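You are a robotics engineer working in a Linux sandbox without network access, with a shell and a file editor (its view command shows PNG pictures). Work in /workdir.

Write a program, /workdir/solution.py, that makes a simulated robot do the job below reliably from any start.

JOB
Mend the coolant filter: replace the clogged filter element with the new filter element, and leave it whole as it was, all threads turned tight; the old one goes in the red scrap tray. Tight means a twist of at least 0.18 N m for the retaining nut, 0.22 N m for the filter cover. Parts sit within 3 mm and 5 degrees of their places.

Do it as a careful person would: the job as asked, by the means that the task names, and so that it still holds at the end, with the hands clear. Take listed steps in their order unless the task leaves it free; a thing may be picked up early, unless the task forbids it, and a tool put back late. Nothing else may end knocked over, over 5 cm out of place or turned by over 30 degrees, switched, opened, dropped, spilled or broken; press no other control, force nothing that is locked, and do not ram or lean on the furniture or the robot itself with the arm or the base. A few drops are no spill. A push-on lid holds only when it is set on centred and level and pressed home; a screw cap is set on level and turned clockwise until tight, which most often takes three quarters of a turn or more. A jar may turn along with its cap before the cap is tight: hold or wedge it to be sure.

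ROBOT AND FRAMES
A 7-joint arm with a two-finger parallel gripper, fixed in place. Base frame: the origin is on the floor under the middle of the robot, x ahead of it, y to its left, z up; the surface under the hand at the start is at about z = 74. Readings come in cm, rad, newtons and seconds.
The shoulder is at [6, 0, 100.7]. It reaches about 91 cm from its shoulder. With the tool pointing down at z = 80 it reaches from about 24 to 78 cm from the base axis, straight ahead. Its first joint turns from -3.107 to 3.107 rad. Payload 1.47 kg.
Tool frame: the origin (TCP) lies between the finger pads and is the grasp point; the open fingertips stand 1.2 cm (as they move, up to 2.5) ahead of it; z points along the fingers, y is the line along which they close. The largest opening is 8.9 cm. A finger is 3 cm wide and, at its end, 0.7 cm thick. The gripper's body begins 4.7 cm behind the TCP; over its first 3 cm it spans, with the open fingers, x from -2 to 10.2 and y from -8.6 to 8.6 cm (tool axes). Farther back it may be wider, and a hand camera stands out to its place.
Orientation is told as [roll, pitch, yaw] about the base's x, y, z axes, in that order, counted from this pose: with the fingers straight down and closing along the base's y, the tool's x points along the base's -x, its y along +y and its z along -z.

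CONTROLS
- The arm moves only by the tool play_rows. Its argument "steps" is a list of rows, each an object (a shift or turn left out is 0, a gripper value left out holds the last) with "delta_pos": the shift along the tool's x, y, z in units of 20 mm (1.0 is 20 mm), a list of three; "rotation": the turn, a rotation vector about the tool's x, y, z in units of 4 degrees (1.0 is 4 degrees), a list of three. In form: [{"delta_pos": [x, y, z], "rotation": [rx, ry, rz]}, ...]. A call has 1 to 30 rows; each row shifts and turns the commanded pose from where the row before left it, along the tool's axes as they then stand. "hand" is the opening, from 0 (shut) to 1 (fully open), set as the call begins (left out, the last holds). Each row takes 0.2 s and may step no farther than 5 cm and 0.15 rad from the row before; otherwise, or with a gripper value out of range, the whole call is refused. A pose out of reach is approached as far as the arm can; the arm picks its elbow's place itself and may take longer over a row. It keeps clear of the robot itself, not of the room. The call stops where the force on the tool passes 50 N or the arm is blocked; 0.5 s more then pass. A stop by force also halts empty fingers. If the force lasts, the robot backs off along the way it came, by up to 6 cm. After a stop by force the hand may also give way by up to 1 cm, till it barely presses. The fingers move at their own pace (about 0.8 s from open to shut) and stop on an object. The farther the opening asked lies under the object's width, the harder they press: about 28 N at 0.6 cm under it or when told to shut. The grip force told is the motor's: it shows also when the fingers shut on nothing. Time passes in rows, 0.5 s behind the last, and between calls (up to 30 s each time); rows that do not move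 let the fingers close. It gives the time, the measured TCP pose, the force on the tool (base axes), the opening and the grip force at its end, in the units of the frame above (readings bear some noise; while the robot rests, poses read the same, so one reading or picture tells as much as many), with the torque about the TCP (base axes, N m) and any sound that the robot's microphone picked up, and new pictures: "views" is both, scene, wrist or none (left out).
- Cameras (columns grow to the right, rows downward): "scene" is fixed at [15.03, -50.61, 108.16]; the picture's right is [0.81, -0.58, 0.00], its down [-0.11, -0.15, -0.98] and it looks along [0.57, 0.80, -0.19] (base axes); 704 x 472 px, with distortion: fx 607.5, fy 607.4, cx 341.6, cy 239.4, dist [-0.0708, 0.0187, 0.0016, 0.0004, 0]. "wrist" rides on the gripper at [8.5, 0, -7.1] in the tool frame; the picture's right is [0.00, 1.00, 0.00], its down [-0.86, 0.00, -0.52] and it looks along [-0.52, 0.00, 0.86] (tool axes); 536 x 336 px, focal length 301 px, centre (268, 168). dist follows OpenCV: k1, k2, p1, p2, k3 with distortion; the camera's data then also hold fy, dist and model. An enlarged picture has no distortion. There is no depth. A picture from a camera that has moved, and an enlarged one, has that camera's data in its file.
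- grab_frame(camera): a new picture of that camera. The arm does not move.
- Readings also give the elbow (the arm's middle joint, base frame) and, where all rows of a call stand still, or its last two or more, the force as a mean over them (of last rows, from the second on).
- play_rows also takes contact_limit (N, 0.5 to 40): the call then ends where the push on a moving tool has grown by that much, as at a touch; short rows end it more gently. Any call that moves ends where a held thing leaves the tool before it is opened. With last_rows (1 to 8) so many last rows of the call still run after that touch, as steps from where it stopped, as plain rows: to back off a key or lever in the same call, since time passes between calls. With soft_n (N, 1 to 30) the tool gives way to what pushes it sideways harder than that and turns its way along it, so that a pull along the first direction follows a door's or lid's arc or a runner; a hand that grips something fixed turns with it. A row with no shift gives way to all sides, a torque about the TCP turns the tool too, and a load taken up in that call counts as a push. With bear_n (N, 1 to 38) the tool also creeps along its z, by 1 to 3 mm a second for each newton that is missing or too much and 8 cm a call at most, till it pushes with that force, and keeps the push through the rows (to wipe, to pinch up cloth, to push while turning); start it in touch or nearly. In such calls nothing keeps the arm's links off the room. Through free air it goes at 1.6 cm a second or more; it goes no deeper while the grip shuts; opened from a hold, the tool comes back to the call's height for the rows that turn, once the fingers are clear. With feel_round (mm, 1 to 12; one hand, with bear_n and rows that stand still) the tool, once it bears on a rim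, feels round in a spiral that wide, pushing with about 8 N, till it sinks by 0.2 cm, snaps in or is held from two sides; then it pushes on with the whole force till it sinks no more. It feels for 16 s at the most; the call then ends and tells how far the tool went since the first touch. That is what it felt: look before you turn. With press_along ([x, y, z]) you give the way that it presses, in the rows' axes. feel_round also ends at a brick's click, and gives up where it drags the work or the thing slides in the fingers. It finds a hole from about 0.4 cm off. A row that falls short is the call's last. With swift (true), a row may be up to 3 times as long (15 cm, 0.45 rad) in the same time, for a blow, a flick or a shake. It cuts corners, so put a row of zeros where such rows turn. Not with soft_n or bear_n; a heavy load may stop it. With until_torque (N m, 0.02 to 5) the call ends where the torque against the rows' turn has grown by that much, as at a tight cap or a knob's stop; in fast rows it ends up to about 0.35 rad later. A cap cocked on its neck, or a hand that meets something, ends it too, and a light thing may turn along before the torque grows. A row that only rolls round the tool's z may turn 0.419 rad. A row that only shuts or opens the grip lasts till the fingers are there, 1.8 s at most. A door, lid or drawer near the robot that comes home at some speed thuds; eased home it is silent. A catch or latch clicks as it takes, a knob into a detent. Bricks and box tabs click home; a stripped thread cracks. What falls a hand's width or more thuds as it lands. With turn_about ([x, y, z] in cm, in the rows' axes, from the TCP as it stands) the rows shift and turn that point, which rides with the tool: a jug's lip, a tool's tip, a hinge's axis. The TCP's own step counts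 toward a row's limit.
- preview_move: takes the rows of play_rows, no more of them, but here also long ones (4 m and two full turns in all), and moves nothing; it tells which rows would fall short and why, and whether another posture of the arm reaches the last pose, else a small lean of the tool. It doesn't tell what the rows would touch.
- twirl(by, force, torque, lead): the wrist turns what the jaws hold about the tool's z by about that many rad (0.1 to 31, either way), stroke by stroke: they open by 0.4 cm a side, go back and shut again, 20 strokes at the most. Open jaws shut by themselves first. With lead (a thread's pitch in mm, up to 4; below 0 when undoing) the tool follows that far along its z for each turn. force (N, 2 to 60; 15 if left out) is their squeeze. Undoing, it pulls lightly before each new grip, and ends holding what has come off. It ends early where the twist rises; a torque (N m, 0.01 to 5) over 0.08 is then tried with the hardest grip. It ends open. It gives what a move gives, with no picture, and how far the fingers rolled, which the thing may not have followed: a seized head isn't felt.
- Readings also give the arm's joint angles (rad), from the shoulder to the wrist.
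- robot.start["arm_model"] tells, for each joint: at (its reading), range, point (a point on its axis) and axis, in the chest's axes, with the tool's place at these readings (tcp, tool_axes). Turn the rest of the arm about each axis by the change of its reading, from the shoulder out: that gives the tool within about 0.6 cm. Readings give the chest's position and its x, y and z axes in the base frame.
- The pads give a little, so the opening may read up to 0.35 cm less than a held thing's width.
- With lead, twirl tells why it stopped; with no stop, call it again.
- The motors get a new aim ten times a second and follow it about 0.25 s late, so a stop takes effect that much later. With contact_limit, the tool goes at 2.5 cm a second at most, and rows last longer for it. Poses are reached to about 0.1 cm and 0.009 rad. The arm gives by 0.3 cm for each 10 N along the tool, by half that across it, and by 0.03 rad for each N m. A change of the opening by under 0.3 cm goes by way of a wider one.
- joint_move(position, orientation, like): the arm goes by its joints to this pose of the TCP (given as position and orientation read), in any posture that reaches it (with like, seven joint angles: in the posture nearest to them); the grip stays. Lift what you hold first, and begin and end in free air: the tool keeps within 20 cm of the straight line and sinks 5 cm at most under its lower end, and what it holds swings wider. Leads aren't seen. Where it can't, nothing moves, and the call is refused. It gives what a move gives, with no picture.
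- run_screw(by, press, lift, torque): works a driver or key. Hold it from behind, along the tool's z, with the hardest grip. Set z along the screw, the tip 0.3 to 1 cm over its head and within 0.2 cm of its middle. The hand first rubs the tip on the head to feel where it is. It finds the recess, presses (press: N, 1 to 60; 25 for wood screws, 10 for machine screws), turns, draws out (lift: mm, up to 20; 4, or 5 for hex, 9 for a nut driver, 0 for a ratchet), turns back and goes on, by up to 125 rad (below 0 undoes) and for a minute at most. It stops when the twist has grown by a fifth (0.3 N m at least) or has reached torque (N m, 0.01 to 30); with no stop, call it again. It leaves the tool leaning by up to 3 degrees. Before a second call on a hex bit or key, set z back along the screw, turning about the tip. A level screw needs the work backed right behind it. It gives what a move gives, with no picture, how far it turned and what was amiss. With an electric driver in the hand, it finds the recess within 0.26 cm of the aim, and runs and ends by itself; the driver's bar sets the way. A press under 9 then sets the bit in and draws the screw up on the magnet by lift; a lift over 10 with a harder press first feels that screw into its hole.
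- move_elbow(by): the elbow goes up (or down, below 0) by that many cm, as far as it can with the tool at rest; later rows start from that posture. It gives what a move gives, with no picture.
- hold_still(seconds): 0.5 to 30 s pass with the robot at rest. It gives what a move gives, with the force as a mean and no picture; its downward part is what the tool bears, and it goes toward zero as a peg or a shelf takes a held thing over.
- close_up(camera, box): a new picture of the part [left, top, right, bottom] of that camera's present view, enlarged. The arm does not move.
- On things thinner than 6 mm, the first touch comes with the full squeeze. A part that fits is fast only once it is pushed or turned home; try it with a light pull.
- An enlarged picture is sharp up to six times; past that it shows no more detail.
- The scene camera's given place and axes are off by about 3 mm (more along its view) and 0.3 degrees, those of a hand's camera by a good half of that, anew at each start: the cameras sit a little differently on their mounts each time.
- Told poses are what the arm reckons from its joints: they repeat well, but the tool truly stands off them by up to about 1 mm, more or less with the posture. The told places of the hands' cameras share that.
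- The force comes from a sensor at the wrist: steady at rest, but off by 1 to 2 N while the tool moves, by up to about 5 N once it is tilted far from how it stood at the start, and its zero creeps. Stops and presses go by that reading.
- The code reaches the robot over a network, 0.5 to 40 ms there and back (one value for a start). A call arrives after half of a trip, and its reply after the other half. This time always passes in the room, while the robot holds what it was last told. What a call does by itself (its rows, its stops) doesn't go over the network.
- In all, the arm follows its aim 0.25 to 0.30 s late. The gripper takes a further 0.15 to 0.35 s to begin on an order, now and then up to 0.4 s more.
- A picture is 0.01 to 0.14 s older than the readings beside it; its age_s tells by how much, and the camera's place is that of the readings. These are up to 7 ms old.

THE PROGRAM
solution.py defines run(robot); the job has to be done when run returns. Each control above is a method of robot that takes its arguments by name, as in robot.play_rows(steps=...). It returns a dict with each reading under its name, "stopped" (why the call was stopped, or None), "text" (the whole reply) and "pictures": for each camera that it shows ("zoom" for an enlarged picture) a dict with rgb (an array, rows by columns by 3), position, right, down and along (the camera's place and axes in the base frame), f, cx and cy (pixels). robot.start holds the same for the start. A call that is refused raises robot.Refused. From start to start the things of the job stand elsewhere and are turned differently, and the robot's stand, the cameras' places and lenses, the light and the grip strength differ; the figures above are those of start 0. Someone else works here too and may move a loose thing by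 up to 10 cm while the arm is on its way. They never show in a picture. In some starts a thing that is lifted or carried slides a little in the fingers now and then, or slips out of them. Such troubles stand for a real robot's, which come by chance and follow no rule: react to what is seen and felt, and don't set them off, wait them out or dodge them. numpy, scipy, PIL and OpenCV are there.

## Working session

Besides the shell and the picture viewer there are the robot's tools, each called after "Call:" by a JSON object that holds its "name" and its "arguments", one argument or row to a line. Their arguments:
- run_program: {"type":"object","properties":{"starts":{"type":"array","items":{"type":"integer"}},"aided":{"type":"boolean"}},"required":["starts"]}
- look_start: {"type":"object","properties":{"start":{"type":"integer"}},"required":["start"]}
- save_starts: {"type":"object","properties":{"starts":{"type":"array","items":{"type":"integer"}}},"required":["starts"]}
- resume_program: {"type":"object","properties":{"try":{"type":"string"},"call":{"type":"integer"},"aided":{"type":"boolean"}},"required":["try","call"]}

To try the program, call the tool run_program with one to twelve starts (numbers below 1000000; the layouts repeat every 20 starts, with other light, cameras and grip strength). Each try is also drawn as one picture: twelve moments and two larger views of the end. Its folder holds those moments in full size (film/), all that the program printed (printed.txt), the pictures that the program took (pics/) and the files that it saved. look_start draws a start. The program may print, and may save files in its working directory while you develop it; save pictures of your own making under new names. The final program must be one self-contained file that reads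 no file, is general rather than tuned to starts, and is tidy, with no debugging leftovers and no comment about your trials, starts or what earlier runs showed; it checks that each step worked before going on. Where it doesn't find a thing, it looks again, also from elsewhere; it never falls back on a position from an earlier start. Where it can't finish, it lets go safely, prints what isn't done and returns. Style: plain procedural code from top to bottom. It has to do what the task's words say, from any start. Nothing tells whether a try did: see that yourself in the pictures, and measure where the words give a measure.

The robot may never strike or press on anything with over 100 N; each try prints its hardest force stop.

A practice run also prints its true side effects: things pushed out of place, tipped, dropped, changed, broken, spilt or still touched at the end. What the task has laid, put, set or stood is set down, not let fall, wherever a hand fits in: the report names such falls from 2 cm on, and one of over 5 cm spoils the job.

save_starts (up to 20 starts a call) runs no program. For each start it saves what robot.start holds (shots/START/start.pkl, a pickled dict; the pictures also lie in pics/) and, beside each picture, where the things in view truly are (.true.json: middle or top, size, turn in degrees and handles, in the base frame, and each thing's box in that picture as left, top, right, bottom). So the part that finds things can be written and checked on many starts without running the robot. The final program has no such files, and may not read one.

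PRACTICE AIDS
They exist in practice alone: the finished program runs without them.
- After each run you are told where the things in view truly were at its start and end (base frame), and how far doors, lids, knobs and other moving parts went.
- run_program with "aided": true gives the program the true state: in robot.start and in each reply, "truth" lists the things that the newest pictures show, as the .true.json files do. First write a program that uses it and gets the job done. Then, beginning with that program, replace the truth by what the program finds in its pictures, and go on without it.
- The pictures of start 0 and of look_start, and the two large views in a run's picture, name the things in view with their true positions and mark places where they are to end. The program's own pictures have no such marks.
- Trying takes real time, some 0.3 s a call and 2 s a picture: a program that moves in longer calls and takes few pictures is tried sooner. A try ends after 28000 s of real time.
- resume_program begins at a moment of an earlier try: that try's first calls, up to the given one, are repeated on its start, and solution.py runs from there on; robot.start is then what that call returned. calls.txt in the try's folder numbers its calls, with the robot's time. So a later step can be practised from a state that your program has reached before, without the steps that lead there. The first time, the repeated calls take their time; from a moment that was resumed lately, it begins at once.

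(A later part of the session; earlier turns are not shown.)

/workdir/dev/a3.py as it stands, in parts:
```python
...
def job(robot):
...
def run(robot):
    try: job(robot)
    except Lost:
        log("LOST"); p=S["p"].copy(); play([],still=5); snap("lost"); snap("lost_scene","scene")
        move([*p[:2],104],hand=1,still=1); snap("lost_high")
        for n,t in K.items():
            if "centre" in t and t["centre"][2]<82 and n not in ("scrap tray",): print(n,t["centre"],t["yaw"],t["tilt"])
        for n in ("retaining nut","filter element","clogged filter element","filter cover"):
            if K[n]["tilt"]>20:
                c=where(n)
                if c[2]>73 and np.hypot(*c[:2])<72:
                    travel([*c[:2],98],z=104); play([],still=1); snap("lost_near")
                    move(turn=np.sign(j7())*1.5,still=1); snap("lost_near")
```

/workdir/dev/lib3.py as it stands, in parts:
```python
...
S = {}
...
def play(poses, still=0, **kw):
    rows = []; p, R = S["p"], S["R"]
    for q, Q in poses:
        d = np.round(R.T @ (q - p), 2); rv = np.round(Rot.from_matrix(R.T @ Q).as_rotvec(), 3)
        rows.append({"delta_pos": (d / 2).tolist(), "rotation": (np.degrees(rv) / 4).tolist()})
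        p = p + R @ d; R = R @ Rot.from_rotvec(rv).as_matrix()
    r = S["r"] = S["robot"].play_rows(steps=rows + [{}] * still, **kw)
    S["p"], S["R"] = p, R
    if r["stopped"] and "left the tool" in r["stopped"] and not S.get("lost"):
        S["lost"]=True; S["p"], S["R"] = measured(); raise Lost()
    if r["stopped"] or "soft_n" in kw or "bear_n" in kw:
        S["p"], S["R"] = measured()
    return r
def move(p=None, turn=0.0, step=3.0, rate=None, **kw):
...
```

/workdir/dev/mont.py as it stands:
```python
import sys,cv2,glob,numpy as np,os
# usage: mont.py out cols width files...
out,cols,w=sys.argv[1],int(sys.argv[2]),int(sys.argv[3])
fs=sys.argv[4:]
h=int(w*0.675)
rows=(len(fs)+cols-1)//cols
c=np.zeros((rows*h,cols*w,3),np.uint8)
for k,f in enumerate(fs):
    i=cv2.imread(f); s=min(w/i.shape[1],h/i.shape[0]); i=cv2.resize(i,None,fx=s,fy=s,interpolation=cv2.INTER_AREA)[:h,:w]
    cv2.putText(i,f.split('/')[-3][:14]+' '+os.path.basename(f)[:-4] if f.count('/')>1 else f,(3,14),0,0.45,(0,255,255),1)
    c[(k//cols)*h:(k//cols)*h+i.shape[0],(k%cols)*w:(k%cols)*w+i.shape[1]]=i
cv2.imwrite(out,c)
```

Call:
{"name": "run_program", "arguments": {
  "starts": [9,10,11,12,13,14,15,17,18,19,20,25],
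  "aided": true
}}

```text
start 9: the program ran to its end; ended at 399 s after 250 calls; force stops 0; side effects: none; picture: runs/015_start9/film.png
truly, at the start (base frame, cm): filter element middle [65.7, -13.4, 77.6], turned 47.0 degrees; retaining nut middle [57.0, 0.0, 86.1], turned -90.0 degrees; filter cover middle [57.0, 0.0, 83.5], turned -90.0 degrees; clogged filter element middle [57.0, 0.0, 81.6], turned -90.0 degrees; red scrap tray top [58.0, 28.0, 74.4], turned -90.0 degrees; scrap tray middle [58.0, 28.0, 75.7], turned -90.0 degrees
truly, at the end (base frame, cm): filter element middle [57.0, 0.0, 81.6], turned 46.0 degrees; retaining nut middle [57.0, 0.0, 86.1], turned -30.0 degrees; filter cover middle [57.0, 0.0, 83.5], turned -9.0 degrees; clogged filter element middle [58.1, 27.9, 78.0], turned -57.0 degrees; red scrap tray top [58.0, 28.0, 74.4], turned -90.0 degrees; leaflet middle [83.0, 10.2, 87.3], turned -95.0 degrees; scrap tray middle [58.0, 28.0, 75.7], turned -90.0 degrees
MOVED late retaining nut [41.1 -2.  74.9] [35.8 -7.3 74.9] 0
touch 88.98; 40 0.32; touch 88.51; 20 0.33;

start 10: the program ran to its end; ended at 37 s after 32 calls; force stops 0; side effects: none; picture: runs/015_start10/film.png
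truly, at the start (base frame, cm): filter element middle [59.9, 46.3, 77.6], turned 161.0 degrees; retaining nut middle [50.9, 43.8, 86.1], turned -45.0 degrees; filter cover middle [50.9, 43.8, 83.5], turned -45.0 degrees; clogged filter element middle [50.9, 43.8, 81.6], turned -45.0 degrees; red scrap tray top [31.8, 64.3, 74.4], turned -45.0 degrees
truly, at the end (base frame, cm): filter element middle [59.9, 46.3, 77.6], turned 161.0 degrees; retaining nut middle [50.9, 43.8, 86.1], turned -45.0 degrees; filter cover middle [50.9, 43.8, 83.5], turned 4.0 degrees; clogged filter element middle [50.9, 43.8, 81.6], turned -45.0 degrees; red scrap tray top [31.8, 64.3, 74.4], turned -45.0 degrees; leaflet middle [77.9, 55.7, 87.3], turned -54.0 degrees; scrap tray middle [31.8, 64.3, 75.7], turned -45.0 degrees
LOST 33.6 53.05 39.91 89.21 o 0.012 -0.028 -0.875 F 1.5 -1.7 1.0 T 0.01 -0.06 -0.04 op 2.96 stopped in row 11: the held thing left the tool; t 
filter element [59.9, 46.3, 77.6] 161.0 0
clogged filter element [50.9, 43.8, 81.6] -45.0 0

start 11: the program ran to its end; ended at 395 s after 239 calls; force stops 0; side effects: none; picture: runs/015_start11/film.png
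truly, at the start (base frame, cm): filter element middle [51.5, -19.7, 77.6], turned 113.0 degrees; retaining nut middle [57.0, 5.0, 86.1], turned -90.0 degrees; filter cover middle [57.0, 5.0, 83.5], turned -90.0 degrees; clogged filter element middle [57.0, 5.0, 81.6], turned -90.0 degrees; red scrap tray top [58.0, 33.0, 74.4], turned -90.0 degrees
truly, at the end (base frame, cm): filter element middle [57.0, 5.0, 81.6], turned 113.0 degrees; retaining nut middle [57.0, 5.0, 86.1], turned -30.0 degrees; filter cover middle [57.0, 5.0, 83.5], turned -10.0 degrees; clogged filter element middle [58.1, 33.0, 78.0], turned -56.0 degrees; red scrap tray top [58.0, 33.0, 74.4], turned -90.0 degrees; leaflet middle [81.0, 12.0, 87.3], turned -81.0 degrees; scrap tray middle [58.0, 33.0, 75.7], turned -90.0 degrees
touch 88.94; 40 0.32; touch 88.51; 20 0.33;

start 12: the program ran to its end; ended at 424 s after 263 calls; force stops 0; side effects: none; picture: runs/015_start12/film.png
truly, at the start (base frame, cm): filter element middle [65.0, 4.1, 77.6], turned 43.0 degrees; retaining nut middle [57.0, 10.0, 86.1], turned -90.0 degrees; filter cover middle [57.0, 10.0, 83.5], turned -90.0 degrees; clogged filter element middle [57.0, 10.0, 81.6], turned -90.0 degrees; red scrap tray top [58.0, 38.0, 74.4], turned -90.0 degrees
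truly, at the end (base frame, cm): filter element middle [57.0, 10.0, 81.6], turned 43.0 degrees; retaining nut middle [57.0, 10.0, 86.1], turned 42.0 degrees; filter cover middle [57.0, 10.0, 83.5], turned -7.0 degrees; clogged filter element middle [57.9, 38.0, 78.0], turned -68.0 degrees; red scrap tray top [58.0, 38.0, 74.4], turned -90.0 degrees; leaflet middle [86.6, 18.3, 87.3], turned -83.0 degrees; scrap tray middle [58.0, 38.0, 75.7], turned -90.0 degrees
MOVED late retaining nut [41.1  7.8 74.9] [39.7  2.  74.9] 0
touch 89.39; 45 0.34; touch 88.54; 20 0.33;

start 13: the program ran to its end; ended at 102 s after 66 calls; force stops 0; side effects: none; picture: runs/015_start13/film.png
truly, at the start (base frame, cm): filter element middle [47.3, 24.8, 77.6], turned 84.0 degrees; retaining nut middle [54.4, 40.3, 86.1], turned -45.0 degrees; filter cover middle [54.4, 40.3, 83.5], turned -45.0 degrees; clogged filter element middle [54.4, 40.3, 81.6], turned -45.0 degrees
truly, at the end (base frame, cm): filter element middle [47.3, 24.8, 77.6], turned 84.0 degrees; retaining nut middle [54.4, 40.3, 86.1], turned -45.0 degrees; filter cover middle [54.4, 40.3, 83.6], turned 176.0 degrees; clogged filter element middle [54.4, 40.3, 81.6], turned -45.0 degrees; leaflet middle [70.6, 56.8, 87.3], turned -38.0 degrees; scrap tray middle [35.4, 60.8, 75.7], turned -45.0 degrees
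LOST 98.8 53.26 42.68 91.5 o 0.054 -0.038 0.461 F -2.0 4.0 7.0 T -0.09 0.06 -0.03 op 0.0 stopped in row 1: the held thing left the tool; th 
filter element [47.3, 24.8, 77.6] 84.0 0
clogged filter element [54.4, 40.3, 81.6] -45.0 0

start 14: the program ran to its end; ended at 404 s after 251 calls; force stops 0; side effects: none; picture: runs/015_start14/film.png
truly, at the start (base frame, cm): filter element middle [60.5, -12.8, 77.6], turned 23.0 degrees; retaining nut middle [62.0, 0.0, 86.1], turned -90.0 degrees; filter cover middle [62.0, 0.0, 83.5], turned -90.0 degrees; clogged filter element middle [62.0, 0.0, 81.6], turned -90.0 degrees; red scrap tray top [63.0, 28.0, 74.4], turned -90.0 degrees; scrap tray middle [63.0, 28.0, 75.7], turned -90.0 degrees
truly, at the end (base frame, cm): filter element middle [62.0, 0.0, 81.6], turned 22.0 degrees; retaining nut middle [62.0, 0.0, 86.1], turned 25.0 degrees; filter cover middle [62.0, 0.0, 83.5], turned 7.0 degrees; clogged filter element middle [63.0, 27.9, 78.0], turned -62.0 degrees; red scrap tray top [63.0, 28.0, 74.4], turned -90.0 degrees; leaflet middle [88.9, -2.3, 87.3], turned -80.0 degrees; scrap tray middle [63.0, 28.0, 75.7], turned -90.0 degrees
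lifted retaining nut SLID [-0.16 -0.08  2.19] tilt 0 op 2.61 159.2
touch 88.91; 40 0.29; touch 88.56; 20 0.36;

start 15: the program ran to its end; ended at 432 s after 262 calls; force stops 0; side effects: none; picture: runs/015_start15/film.png
truly, at the start (base frame, cm): filter element middle [60.2, -26.6, 77.6], turned -107.0 degrees; retaining nut middle [62.0, -5.0, 86.1], turned -90.0 degrees; filter cover middle [62.0, -5.0, 83.5], turned -90.0 degrees; clogged filter element middle [62.0, -5.0, 81.6], turned -90.0 degrees; red scrap tray top [63.0, 23.0, 74.4], turned -90.0 degrees
truly, at the end (base frame, cm): filter element middle [65.7, -30.0, 75.9], turned -115.0 degrees; retaining nut middle [62.0, -5.0, 86.1], turned -46.0 degrees; filter cover middle [62.0, -5.0, 83.5], turned -81.0 degrees; clogged filter element middle [63.2, 23.1, 78.0], turned -90.0 degrees; red scrap tray top [63.0, 23.0, 74.4], turned -90.0 degrees; leaflet middle [84.9, 7.1, 87.3], turned -91.0 degrees; scrap tray middle [63.0, 23.0, 75.7], turned -90.0 degrees
MOVED late filter element [ 60.2 -26.6  77.6] [ 65.9 -30.   76. ] 90
lifted filter element SLID [ 0.26 -0.12 17.08] tilt 90 op 0.0 231.1
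over filter element SLID [ -3.63 -24.99  18.75] tilt 90 op 0.0 236.7
touch 88.89; 40 0.33; touch 88.5; 20 0.37;

start 17: the program ran to its end; ended at 417 s after 259 calls; force stops 0; side effects: none; picture: runs/015_start17/film.png
truly, at the start (base frame, cm): filter element middle [48.5, -11.0, 77.6], turned 91.0 degrees; retaining nut middle [62.0, 0.0, 86.1], turned -90.0 degrees; filter cover middle [62.0, 0.0, 83.5], turned -90.0 degrees; clogged filter element middle [62.0, 0.0, 81.6], turned -90.0 degrees; red scrap tray top [63.0, 28.0, 74.4], turned -90.0 degrees
truly, at the end (base frame, cm): filter element middle [62.0, 0.0, 81.6], turned 91.0 degrees; retaining nut middle [62.0, 0.0, 86.1], turned 26.0 degrees; filter cover middle [62.0, 0.0, 83.5], turned 18.0 degrees; clogged filter element middle [63.0, 28.0, 78.0], turned -90.0 degrees; red scrap tray top [63.0, 28.0, 74.4], turned -90.0 degrees; leaflet middle [89.5, -10.4, 87.3], turned -81.0 degrees; scrap tray middle [63.0, 28.0, 75.7], turned -90.0 degrees
touch 89.0; 40 0.3; MOVED late filter cover [45.9 13.9 79.5] [48.   9.7 80.1] 18
MOVED filter cover [48.   9.7 80.1] [47.9  7.8 79.5] 0
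touch 88.56; 20 0.34;

start 18: the program ran to its end; ended at 243 s after 158 calls; force stops 0; side effects: none; picture: runs/015_start18/film.png
truly, at the start (base frame, cm): filter element middle [49.5, -13.1, 77.6], turned 25.0 degrees; retaining nut middle [57.0, 5.0, 86.1], turned -90.0 degrees; filter cover middle [57.0, 5.0, 83.5], turned -90.0 degrees; clogged filter element middle [57.0, 5.0, 81.6], turned -90.0 degrees; red scrap tray top [58.0, 33.0, 74.4], turned -90.0 degrees; scrap tray middle [58.0, 33.0, 75.7], turned -90.0 degrees
truly, at the end (base frame, cm): filter element middle [57.0, 5.0, 81.6], turned 21.0 degrees; retaining nut middle [41.2, 2.9, 74.9], turned 65.0 degrees; filter cover middle [41.1, 19.0, 79.5], turned 22.0 degrees; clogged filter element middle [57.9, 33.0, 78.0], turned -75.0 degrees; red scrap tray top [58.0, 33.0, 74.4], turned -90.0 degrees
lifted clogged filter element SLID [0.07 0.02 3.07] tilt 0 op 3.87 178.7
low clogged filter element SLID [ 0.05 -0.01  3.09] tilt 0 op 3.87 182.5
lifted filter element SLID [0.   0.03 3.78] tilt 1 op 3.87 208.5
over filter element SLID [-0.02 -0.04  3.82] tilt 1 op 3.87 214.1
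LOST 239.4 41.03 2.98 93.02 o -0.002 0.0 0.103 F 0.0 0.1 -0.1 T -0.03 0.0 0.0 op 0.0 stopped in row 8: the held thing left the tool; th 
filter element [57.0, 5.0, 81.6] 21.0 0
retaining nut [41.2, 2.9, 74.9] 65.0 0
filter cover [41.1, 19.0, 79.5] 22.0 0
clogged filter element [57.9, 33.0, 78.0] -75.0 0

start 19: the program ran to its end; ended at 401 s after 251 calls; force stops 0; side effects: none; picture: runs/015_start19/film.png
truly, at the start (base frame, cm): filter element middle [71.6, -8.6, 77.6], turned 18.0 degrees; retaining nut middle [62.0, -5.0, 86.1], turned -90.0 degrees; filter cover middle [62.0, -5.0, 83.5], turned -90.0 degrees; clogged filter element middle [62.0, -5.0, 81.6], turned -90.0 degrees; red scrap tray top [63.0, 23.0, 74.4], turned -90.0 degrees
truly, at the end (base frame, cm): filter element middle [62.0, -5.0, 81.6], turned 19.0 degrees; retaining nut middle [62.0, -5.0, 86.1], turned -54.0 degrees; filter cover middle [62.0, -5.0, 83.5], turned -80.0 degrees; clogged filter element middle [63.1, 23.0, 78.0], turned -84.0 degrees; red scrap tray top [63.0, 23.0, 74.4], turned -90.0 degrees; leaflet middle [85.7, -16.2, 87.3], turned -90.0 degrees; scrap tray middle [63.0, 23.0, 75.7], turned -90.0 degrees
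touch 88.91; 40 0.31; touch 88.55; 20 0.34;

start 20: the program ran to its end; ended at 391 s after 238 calls; force stops 0; side effects: none; picture: runs/015_start20/film.png
truly, at the start (base frame, cm): filter element middle [67.7, -5.9, 77.6], turned -109.0 degrees; retaining nut middle [62.0, 5.0, 86.1], turned -90.0 degrees; filter cover middle [62.0, 5.0, 83.5], turned -90.0 degrees; clogged filter element middle [62.0, 5.0, 81.6], turned -90.0 degrees; red scrap tray top [63.0, 33.0, 74.4], turned -90.0 degrees; scrap tray middle [63.0, 33.0, 75.7], turned -90.0 degrees
truly, at the end (base frame, cm): filter element middle [62.0, 5.0, 81.6], turned -109.0 degrees; retaining nut middle [62.0, 5.0, 86.1], turned -31.0 degrees; filter cover middle [62.0, 5.0, 83.5], turned 10.0 degrees; clogged filter element middle [62.9, 33.0, 78.0], turned -67.0 degrees; red scrap tray top [63.0, 33.0, 74.4], turned -90.0 degrees; leaflet middle [91.2, 7.8, 87.3], turned -92.0 degrees; scrap tray middle [63.0, 33.0, 75.7], turned -90.0 degrees
low filter cover SLID [ 0.01 -0.04  4.64] tilt 0 op 5.85 66.1
lifted clogged filter element SLID [ 0.01 -0.09  3.67] tilt 1 op 4.0 177.1
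low clogged filter element SLID [ 0.04 -0.05  3.71] tilt 1 op 3.95 181.0
touch 88.84; 40 0.29; touch 88.56; 20 0.33;

start 25: the program ran to its end; ended at 205 s after 125 calls; force stops 0; side effects: filter old was dropped, not set down; picture: runs/015_start25/film.png
truly, at the start (base frame, cm): filter element middle [54.0, -20.4, 77.6], turned 163.0 degrees; retaining nut middle [57.0, -10.0, 86.1], turned -90.0 degrees; filter cover middle [57.0, -10.0, 83.5], turned -90.0 degrees; clogged filter element middle [57.0, -10.0, 81.6], turned -90.0 degrees; red scrap tray top [58.0, 18.0, 74.4], turned -90.0 degrees
truly, at the end (base frame, cm): filter element middle [54.0, -20.4, 77.6], turned 163.0 degrees; retaining nut middle [41.1, -12.0, 74.9], turned 101.0 degrees; filter cover middle [41.0, 4.1, 79.5], turned 5.0 degrees; clogged filter element middle [66.1, -2.6, 76.0], turned 87.0 degrees; leaflet middle [85.5, -4.3, 87.3], turned -86.0 degrees; scrap tray middle [58.0, 18.0, 75.7], turned -90.0 degrees
LOST 196.1 57.98 15.73 96.23 o -0.003 -0.002 -0.265 F -0.6 0.6 -0.2 T -0.04 -0.08 0.02 op 0.0 stopped in row 8: the held thing left the tool; th 
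filter element [54.0, -20.4, 77.6] 163.0 0
retaining nut [41.1, -12.0, 74.9] 101.0 0
filter cover [41.0, 4.1, 79.5] 5.0 0
clogged filter element [66.1, -2.6, 76.0] 87.0 90
```

```bash
cd /workdir; tail -12 runs/015_start10/calls.txt | tr '\n' ';'; python3 dev/mont.py pics/z.png 4 440 $(ls runs/015_start10/film/*.png | sed -n '5,12p') $(ls runs/015_start13/film/*.png | sed -n '2,5p')
```

```text
21 23.2 s play_rows;22 26.0 s play_rows;23 27.2 s play_rows;24 27.9 s play_rows;25 28.7 s play_rows;26 30.9 s play_rows;27 33.6 s play_rows;28 35.2 s play_rows;29 35.2 s grab_frame;30 35.3 s grab_frame;31 37.2 s play_rows;32 37.2 s grab_frame;
```

View /workdir/pics/z.png

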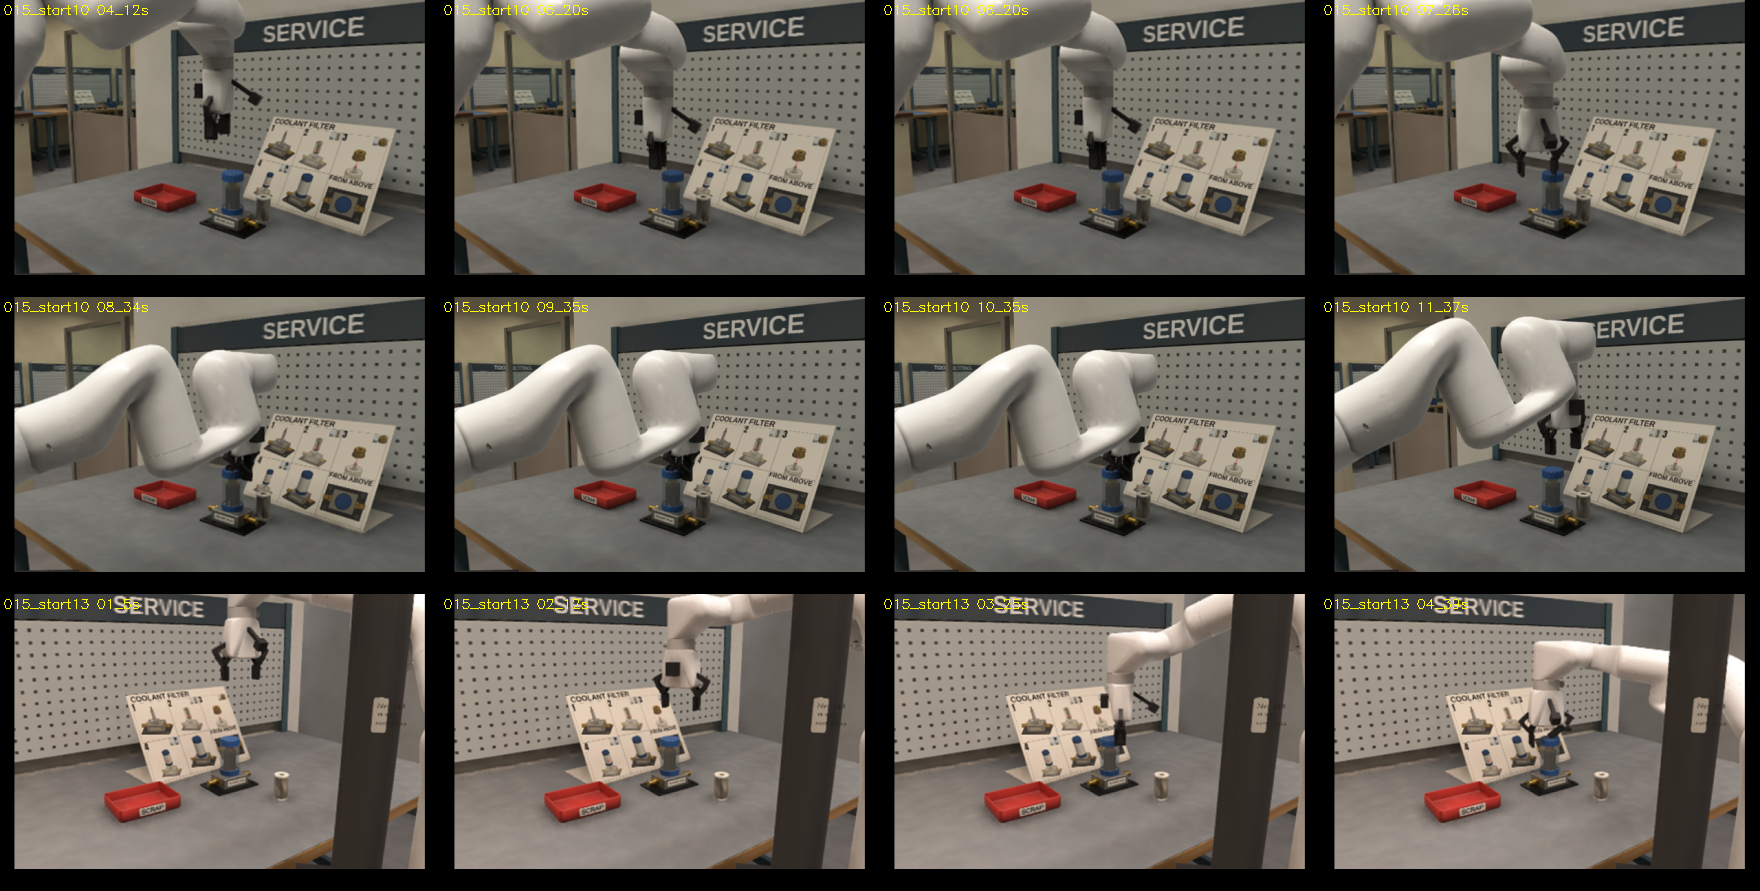

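```bash
cd /workdir; python3 - <<'EOF'
s=open('dev/lib3.py').read()
s=s.replace('''    S["p"], S["R"] = p, R
''','''    S["p"], S["R"] = p, R
    print(np.round(p,1), r["position"], r["joint angles"], r["text"].split("chest axes")[1][60:].replace("\\n","|")[:200] if r["text"].count("\\n")>11 else "", r["stopped"] or "")
    if r["time"]>19: raise SystemExit
''',1)
s+=open('dev/a3.py').read().replace('    try: job(robot)\n','    try: job(robot)\n    except SystemExit: pass\n')
open('solution.py','w').write(s)
EOF
```

```text
(no output)
```

Call:
{"name": "run_program", "arguments": {
  "starts": [10],
  "aided": true
}}

```text
start 10: the program ran to its end; ended at 20 s after 18 calls; force stops 0; side effects: none; picture: runs/016_start10/film.png
truly, at the start (base frame, cm): filter element middle [59.9, 46.3, 77.6], turned 161.0 degrees; retaining nut middle [50.9, 43.8, 86.1], turned -45.0 degrees; filter cover middle [50.9, 43.8, 83.5], turned -45.0 degrees; clogged filter element middle [50.9, 43.8, 81.6], turned -45.0 degrees; red scrap tray top [31.8, 64.3, 74.4], turned -45.0 degrees
truly, at the end (base frame, cm): filter element middle [59.9, 46.3, 77.6], turned 161.0 degrees; retaining nut middle [50.9, 43.8, 86.1], turned -45.0 degrees; filter cover middle [50.9, 43.8, 83.5], turned -45.0 degrees; clogged filter element middle [50.9, 43.8, 81.6], turned -45.0 degrees; red scrap tray top [31.8, 64.3, 74.4], turned -45.0 degrees; scrap tray middle [31.8, 64.3, 75.7], turned -45.0 degrees; leaflet middle [77.9, 55.7, 87.3], turned -54.0 degrees
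[ 39.2   0.  113. ] [39.16, 0.08, 113.02] [1.426, -0.906, -0.77, 1.962, -0.607, 1.864, -2.452]  
[ 40.3  33.2 113. ] [40.2, 33.19, 113.02] [2.56, -0.379, -1.477, 1.532, -0.382, 1.644, -2.88]  
[ 40.3  33.2 113. ] [40.21, 33.18, 113.02] [2.559, -0.379, -1.475, 1.532, -0.382, 1.642, -2.88]  
[ 50.9  43.8 105. ] [46.37, 39.21, 108.32] [3.061, -0.787, -1.621, 1.243, -0.808, 1.77, -2.552]  
[ 50.9  43.8 105. ] [46.41, 39.27, 108.36] [3.065, -0.789, -1.623, 1.239, -0.808, 1.772, -2.553]  
[50.9 43.8 97. ] [46.37, 39.27, 100.33] [2.95, -0.862, -1.621, 1.492, -0.86, 1.587, -2.485]  
[50.9 43.8 97. ] [46.38, 39.28, 100.37] [2.95, -0.862, -1.621, 1.492, -0.86, 1.585, -2.485]  
[50.9 43.8 97. ] [46.37, 39.31, 100.37] [3.03, -0.581, -1.946, 1.527, -0.545, 1.405, -0.552]  
[50.9 43.8 97. ] [46.36, 39.28, 100.39] [3.033, -0.572, -1.958, 1.527, -0.536, 1.401, 1.546]  
[50.9 43.8 97. ] [46.36, 39.28, 100.38] [3.033, -0.572, -1.957, 1.527, -0.536, 1.401, 1.546]  
[50.9 43.8 92.5] [46.42, 39.25, 95.88] [3.021, -0.611, -1.976, 1.623, -0.578, 1.299, 1.576]  
[50.9 43.8 90.5] [46.44, 39.29, 93.86] [3.023, -0.63, -1.991, 1.658, -0.602, 1.255, 1.59]
```

```bash
cd /workdir
cat > dev/data.py <<'EOF'
import json,glob,numpy as np,cv2
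from scipy.spatial.transform import Rotation as Rot
DOWN=np.diag([-1.,1,-1])
def load(run):
    out=[]
    for s in json.load(open(run+'/snaps.json')):
        pic={k:(np.array(v) if isinstance(v,list) else v) for k,v in s['cam'].items()}
        pic['rgb']=cv2.imread(run+'/'+s['file'])[...,::-1].copy()
        out.append(dict(tag=s['tag'],file=run+'/'+s['file'],pic=pic,T={t['name']:t for t in s['truth']},position=s['position'],orientation=s['orientation'],opening=s['opening']))
    return out
RUNS=sorted(r[:-11] for r in glob.glob('runs/*/snaps.json'))
def proj(pic,P):
    d=np.array(P,float)-pic['position']; z=d@pic['along']
    return np.stack([pic['cx']+pic['f']*(d@pic['right'])/z,pic['cy']+pic['f']*(d@pic['down'])/z],-1)
EOF
python3 - <<'EOF'
import sys; sys.path.insert(0,'dev')
from data import *
import json
# top views at given heights, for sizes
def top(pic,c,z,half,n=440):
    g=np.linspace(-half,half,n); X,Y=np.meshgrid(c[0]-g,c[1]-g,indexing='ij')
    p=proj(pic,np.stack([X,Y,np.full_like(X,z)],-1)).astype(np.float32)
    im=cv2.remap(pic['rgb'],p[...,0],p[...,1],cv2.INTER_CUBIC)
    for k in range(-int(half),int(half)+1):
        i=int((k+half)/(2*half)*(n-1)); im[i,:8 if k%5 else 20]=(255,255,0); im[:8 if k%5 else 20,i]=(255,255,0)
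    return im
S=load('runs/013_start0')
by={s['file'][-20:].split('snap')[1][:2]:s for s in S}
ims=[top(by['13']['pic'],(62,5),74.6,9),top(by['13']['pic'],(62,5),78,9),top(by['15']['pic'],(63,33),77.5,10),top(by['16']['pic'],(67.7,-5.9),81.2,3)]
s=cv2.resize(by['21']['pic']['rgb'][100:220,210:330],(440,440),interpolation=cv2.INTER_CUBIC)
L=load('runs/015_start15'); e=[x for x in L if x['tag']=='hover'][2]['pic']['rgb']
O=load('runs/015_start25'); o=O[-1]['pic']['rgb']
ims+= [s,cv2.resize(e[:,100:436],(440,440)),cv2.resize(o[:,100:436],(440,440)),top(by['01']['pic'],(80,7),74,28)]
cv2.imwrite('pics/z.png',np.vstack([np.hstack(ims[:4]),np.hstack(ims[4:])])[...,::-1])
EOF
```

```text
(no output)
```

View /workdir/pics/z.png

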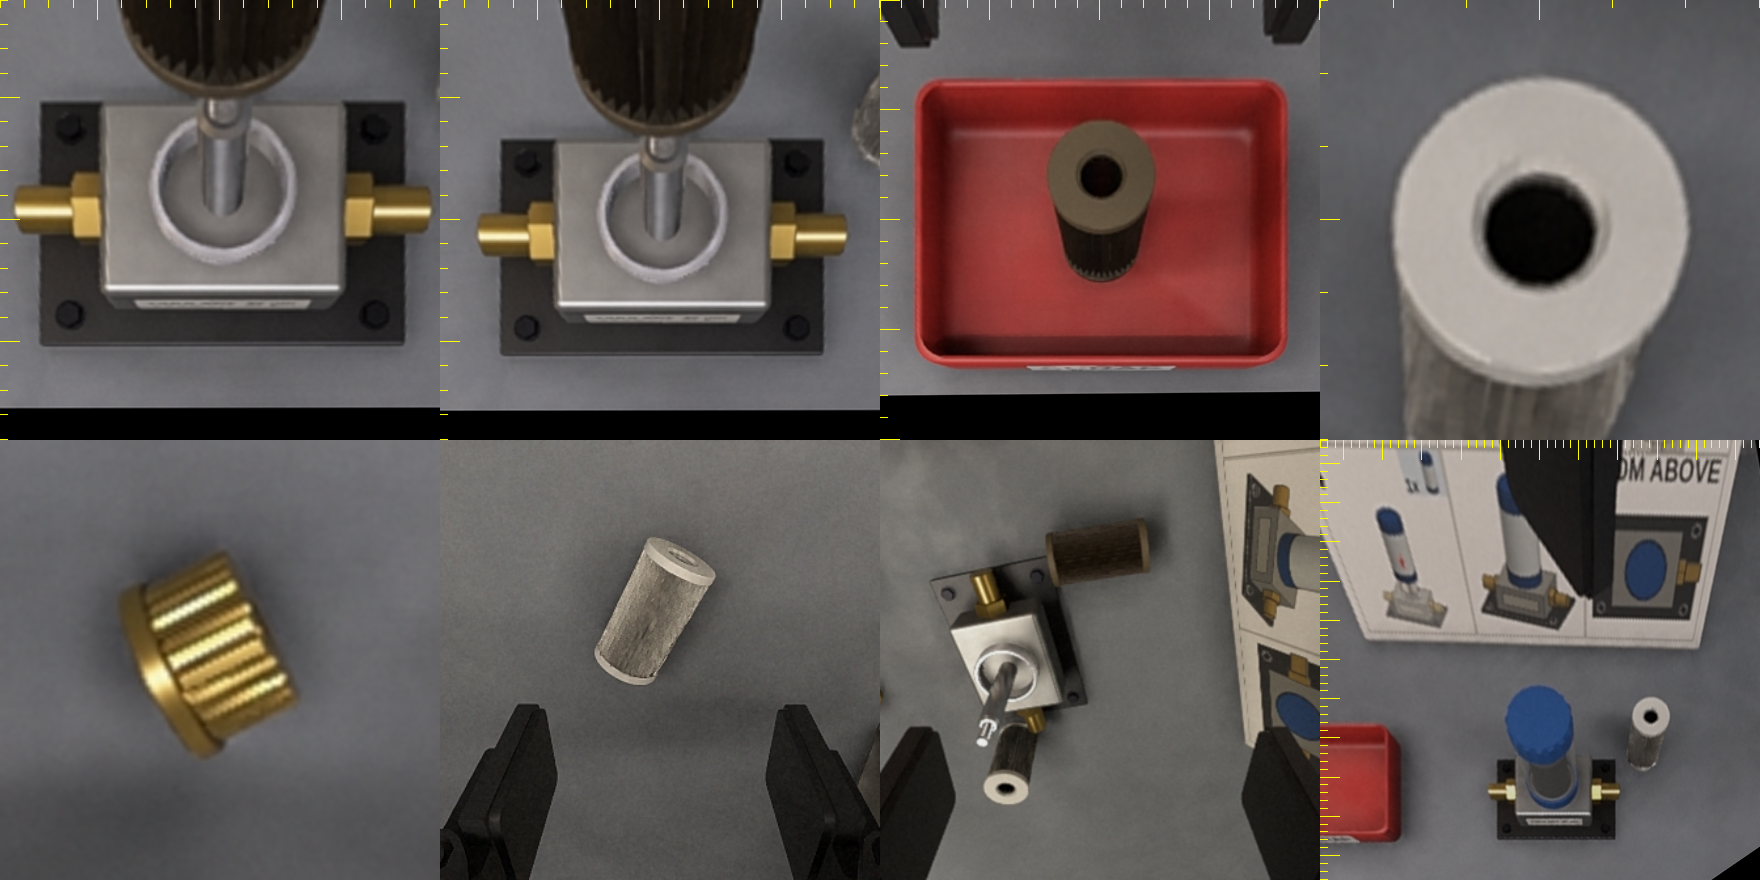

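```bash
cd /workdir && ls -la . dev runs | head -100 && nproc && free -g
```

```text
.:
total 44
drwxr-xr-x  8 agent agent  4096 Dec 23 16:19 .
drwxr-xr-x 22 root  root   4096 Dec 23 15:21 ..
drwxr-xr-x  2 agent agent  4096 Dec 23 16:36 __pycache__
drwxr-xr-x  2 agent agent  4096 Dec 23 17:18 dev
drwxr-xr-x  2 agent agent  4096 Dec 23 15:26 pics
drwxr-xr-x 36 agent agent  4096 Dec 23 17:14 runs
drwxr-xr-x 22 agent agent  4096 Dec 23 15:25 shots
-rw-r--r--  1 agent agent 11186 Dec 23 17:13 solution.py
drwxr-xr-x  3 agent agent  4096 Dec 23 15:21 start0

dev:
total 60
drwxr-xr-x 2 agent agent 4096 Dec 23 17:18 .
drwxr-xr-x 8 agent agent 4096 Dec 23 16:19 ..
-rw-r--r-- 1 agent agent 6980 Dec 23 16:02 a1.py
-rw-r--r-- 1 agent agent 8179 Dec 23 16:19 a2.py
-rw-r--r-- 1 agent agent 8130 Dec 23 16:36 a3.py
-rw-r--r-- 1 agent agent  769 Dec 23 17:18 data.py
-rw-r--r-- 1 agent agent  771 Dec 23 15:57 e1.py
-rw-r--r-- 1 agent agent 3098 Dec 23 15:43 lib.py
-rw-r--r-- 1 agent agent 2639 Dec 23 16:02 lib2.py
-rw-r--r-- 1 agent agent 2812 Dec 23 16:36 lib3.py
-rw-r--r-- 1 agent agent  598 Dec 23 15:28 mont.py

runs:
total 144
drwxr-xr-x 36 agent agent 4096 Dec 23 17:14 .
drwxr-xr-x  8 agent agent 4096 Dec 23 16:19 ..
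drwxr-xr-x  4 agent agent 4096 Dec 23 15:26 002_start0
drwxr-xr-x  4 agent agent 4096 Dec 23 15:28 003_start0
drwxr-xr-x  4 agent agent 4096 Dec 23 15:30 004_start0
drwxr-xr-x  4 agent agent 4096 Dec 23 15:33 005_start0
drwxr-xr-x  4 agent agent 4096 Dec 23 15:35 006_start0
drwxr-xr-x  4 agent agent 4096 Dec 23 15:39 007_start0
drwxr-xr-x  4 agent agent 4096 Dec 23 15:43 008_start0
drwxr-xr-x  4 agent agent 4096 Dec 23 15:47 009_start0
drwxr-xr-x  4 agent agent 4096 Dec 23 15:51 010_start0
drwxr-xr-x  4 agent agent 4096 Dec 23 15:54 011_start0
drwxr-xr-x  4 agent agent 4096 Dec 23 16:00 012_start0
drwxr-xr-x  4 agent agent 4096 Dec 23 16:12 013_start0
drwxr-xr-x  4 agent agent 4096 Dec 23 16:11 013_start16
drwxr-xr-x  4 agent agent 4096 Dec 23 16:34 014_start1
drwxr-xr-x  4 agent agent 4096 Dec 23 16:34 014_start2
drwxr-xr-x  4 agent agent 4096 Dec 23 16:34 014_start3
drwxr-xr-x  4 agent agent 4096 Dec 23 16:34 014_start4
drwxr-xr-x  4 agent agent 4096 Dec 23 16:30 014_start5
drwxr-xr-x  4 agent agent 4096 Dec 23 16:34 014_start6
drwxr-xr-x  4 agent agent 4096 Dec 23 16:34 014_start7
drwxr-xr-x  4 agent agent 4096 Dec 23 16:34 014_start8
drwxr-xr-x  4 agent agent 4096 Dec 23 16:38 015_start10
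drwxr-xr-x  4 agent agent 4096 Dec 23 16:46 015_start11
drwxr-xr-x  4 agent agent 4096 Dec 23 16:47 015_start12
drwxr-xr-x  4 agent agent 4096 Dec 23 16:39 015_start13
drwxr-xr-x  4 agent agent 4096 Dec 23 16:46 015_start14
drwxr-xr-x  4 agent agent 4096 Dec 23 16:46 015_start15
drwxr-xr-x  4 agent agent 4096 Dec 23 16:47 015_start17
drwxr-xr-x  4 agent agent 4096 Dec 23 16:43 015_start18
drwxr-xr-x  4 agent agent 4096 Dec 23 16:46 015_start19
drwxr-xr-x  4 agent agent 4096 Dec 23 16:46 015_start20
drwxr-xr-x  4 agent agent 4096 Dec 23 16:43 015_start25
drwxr-xr-x  4 agent agent 4096 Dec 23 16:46 015_start9
drwxr-xr-x  4 agent agent 4096 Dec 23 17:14 016_start10
2
               total        used        free      shared  buff/cache   available
Mem:               3           0           3           0           0           3
Swap:              0           0           0
```

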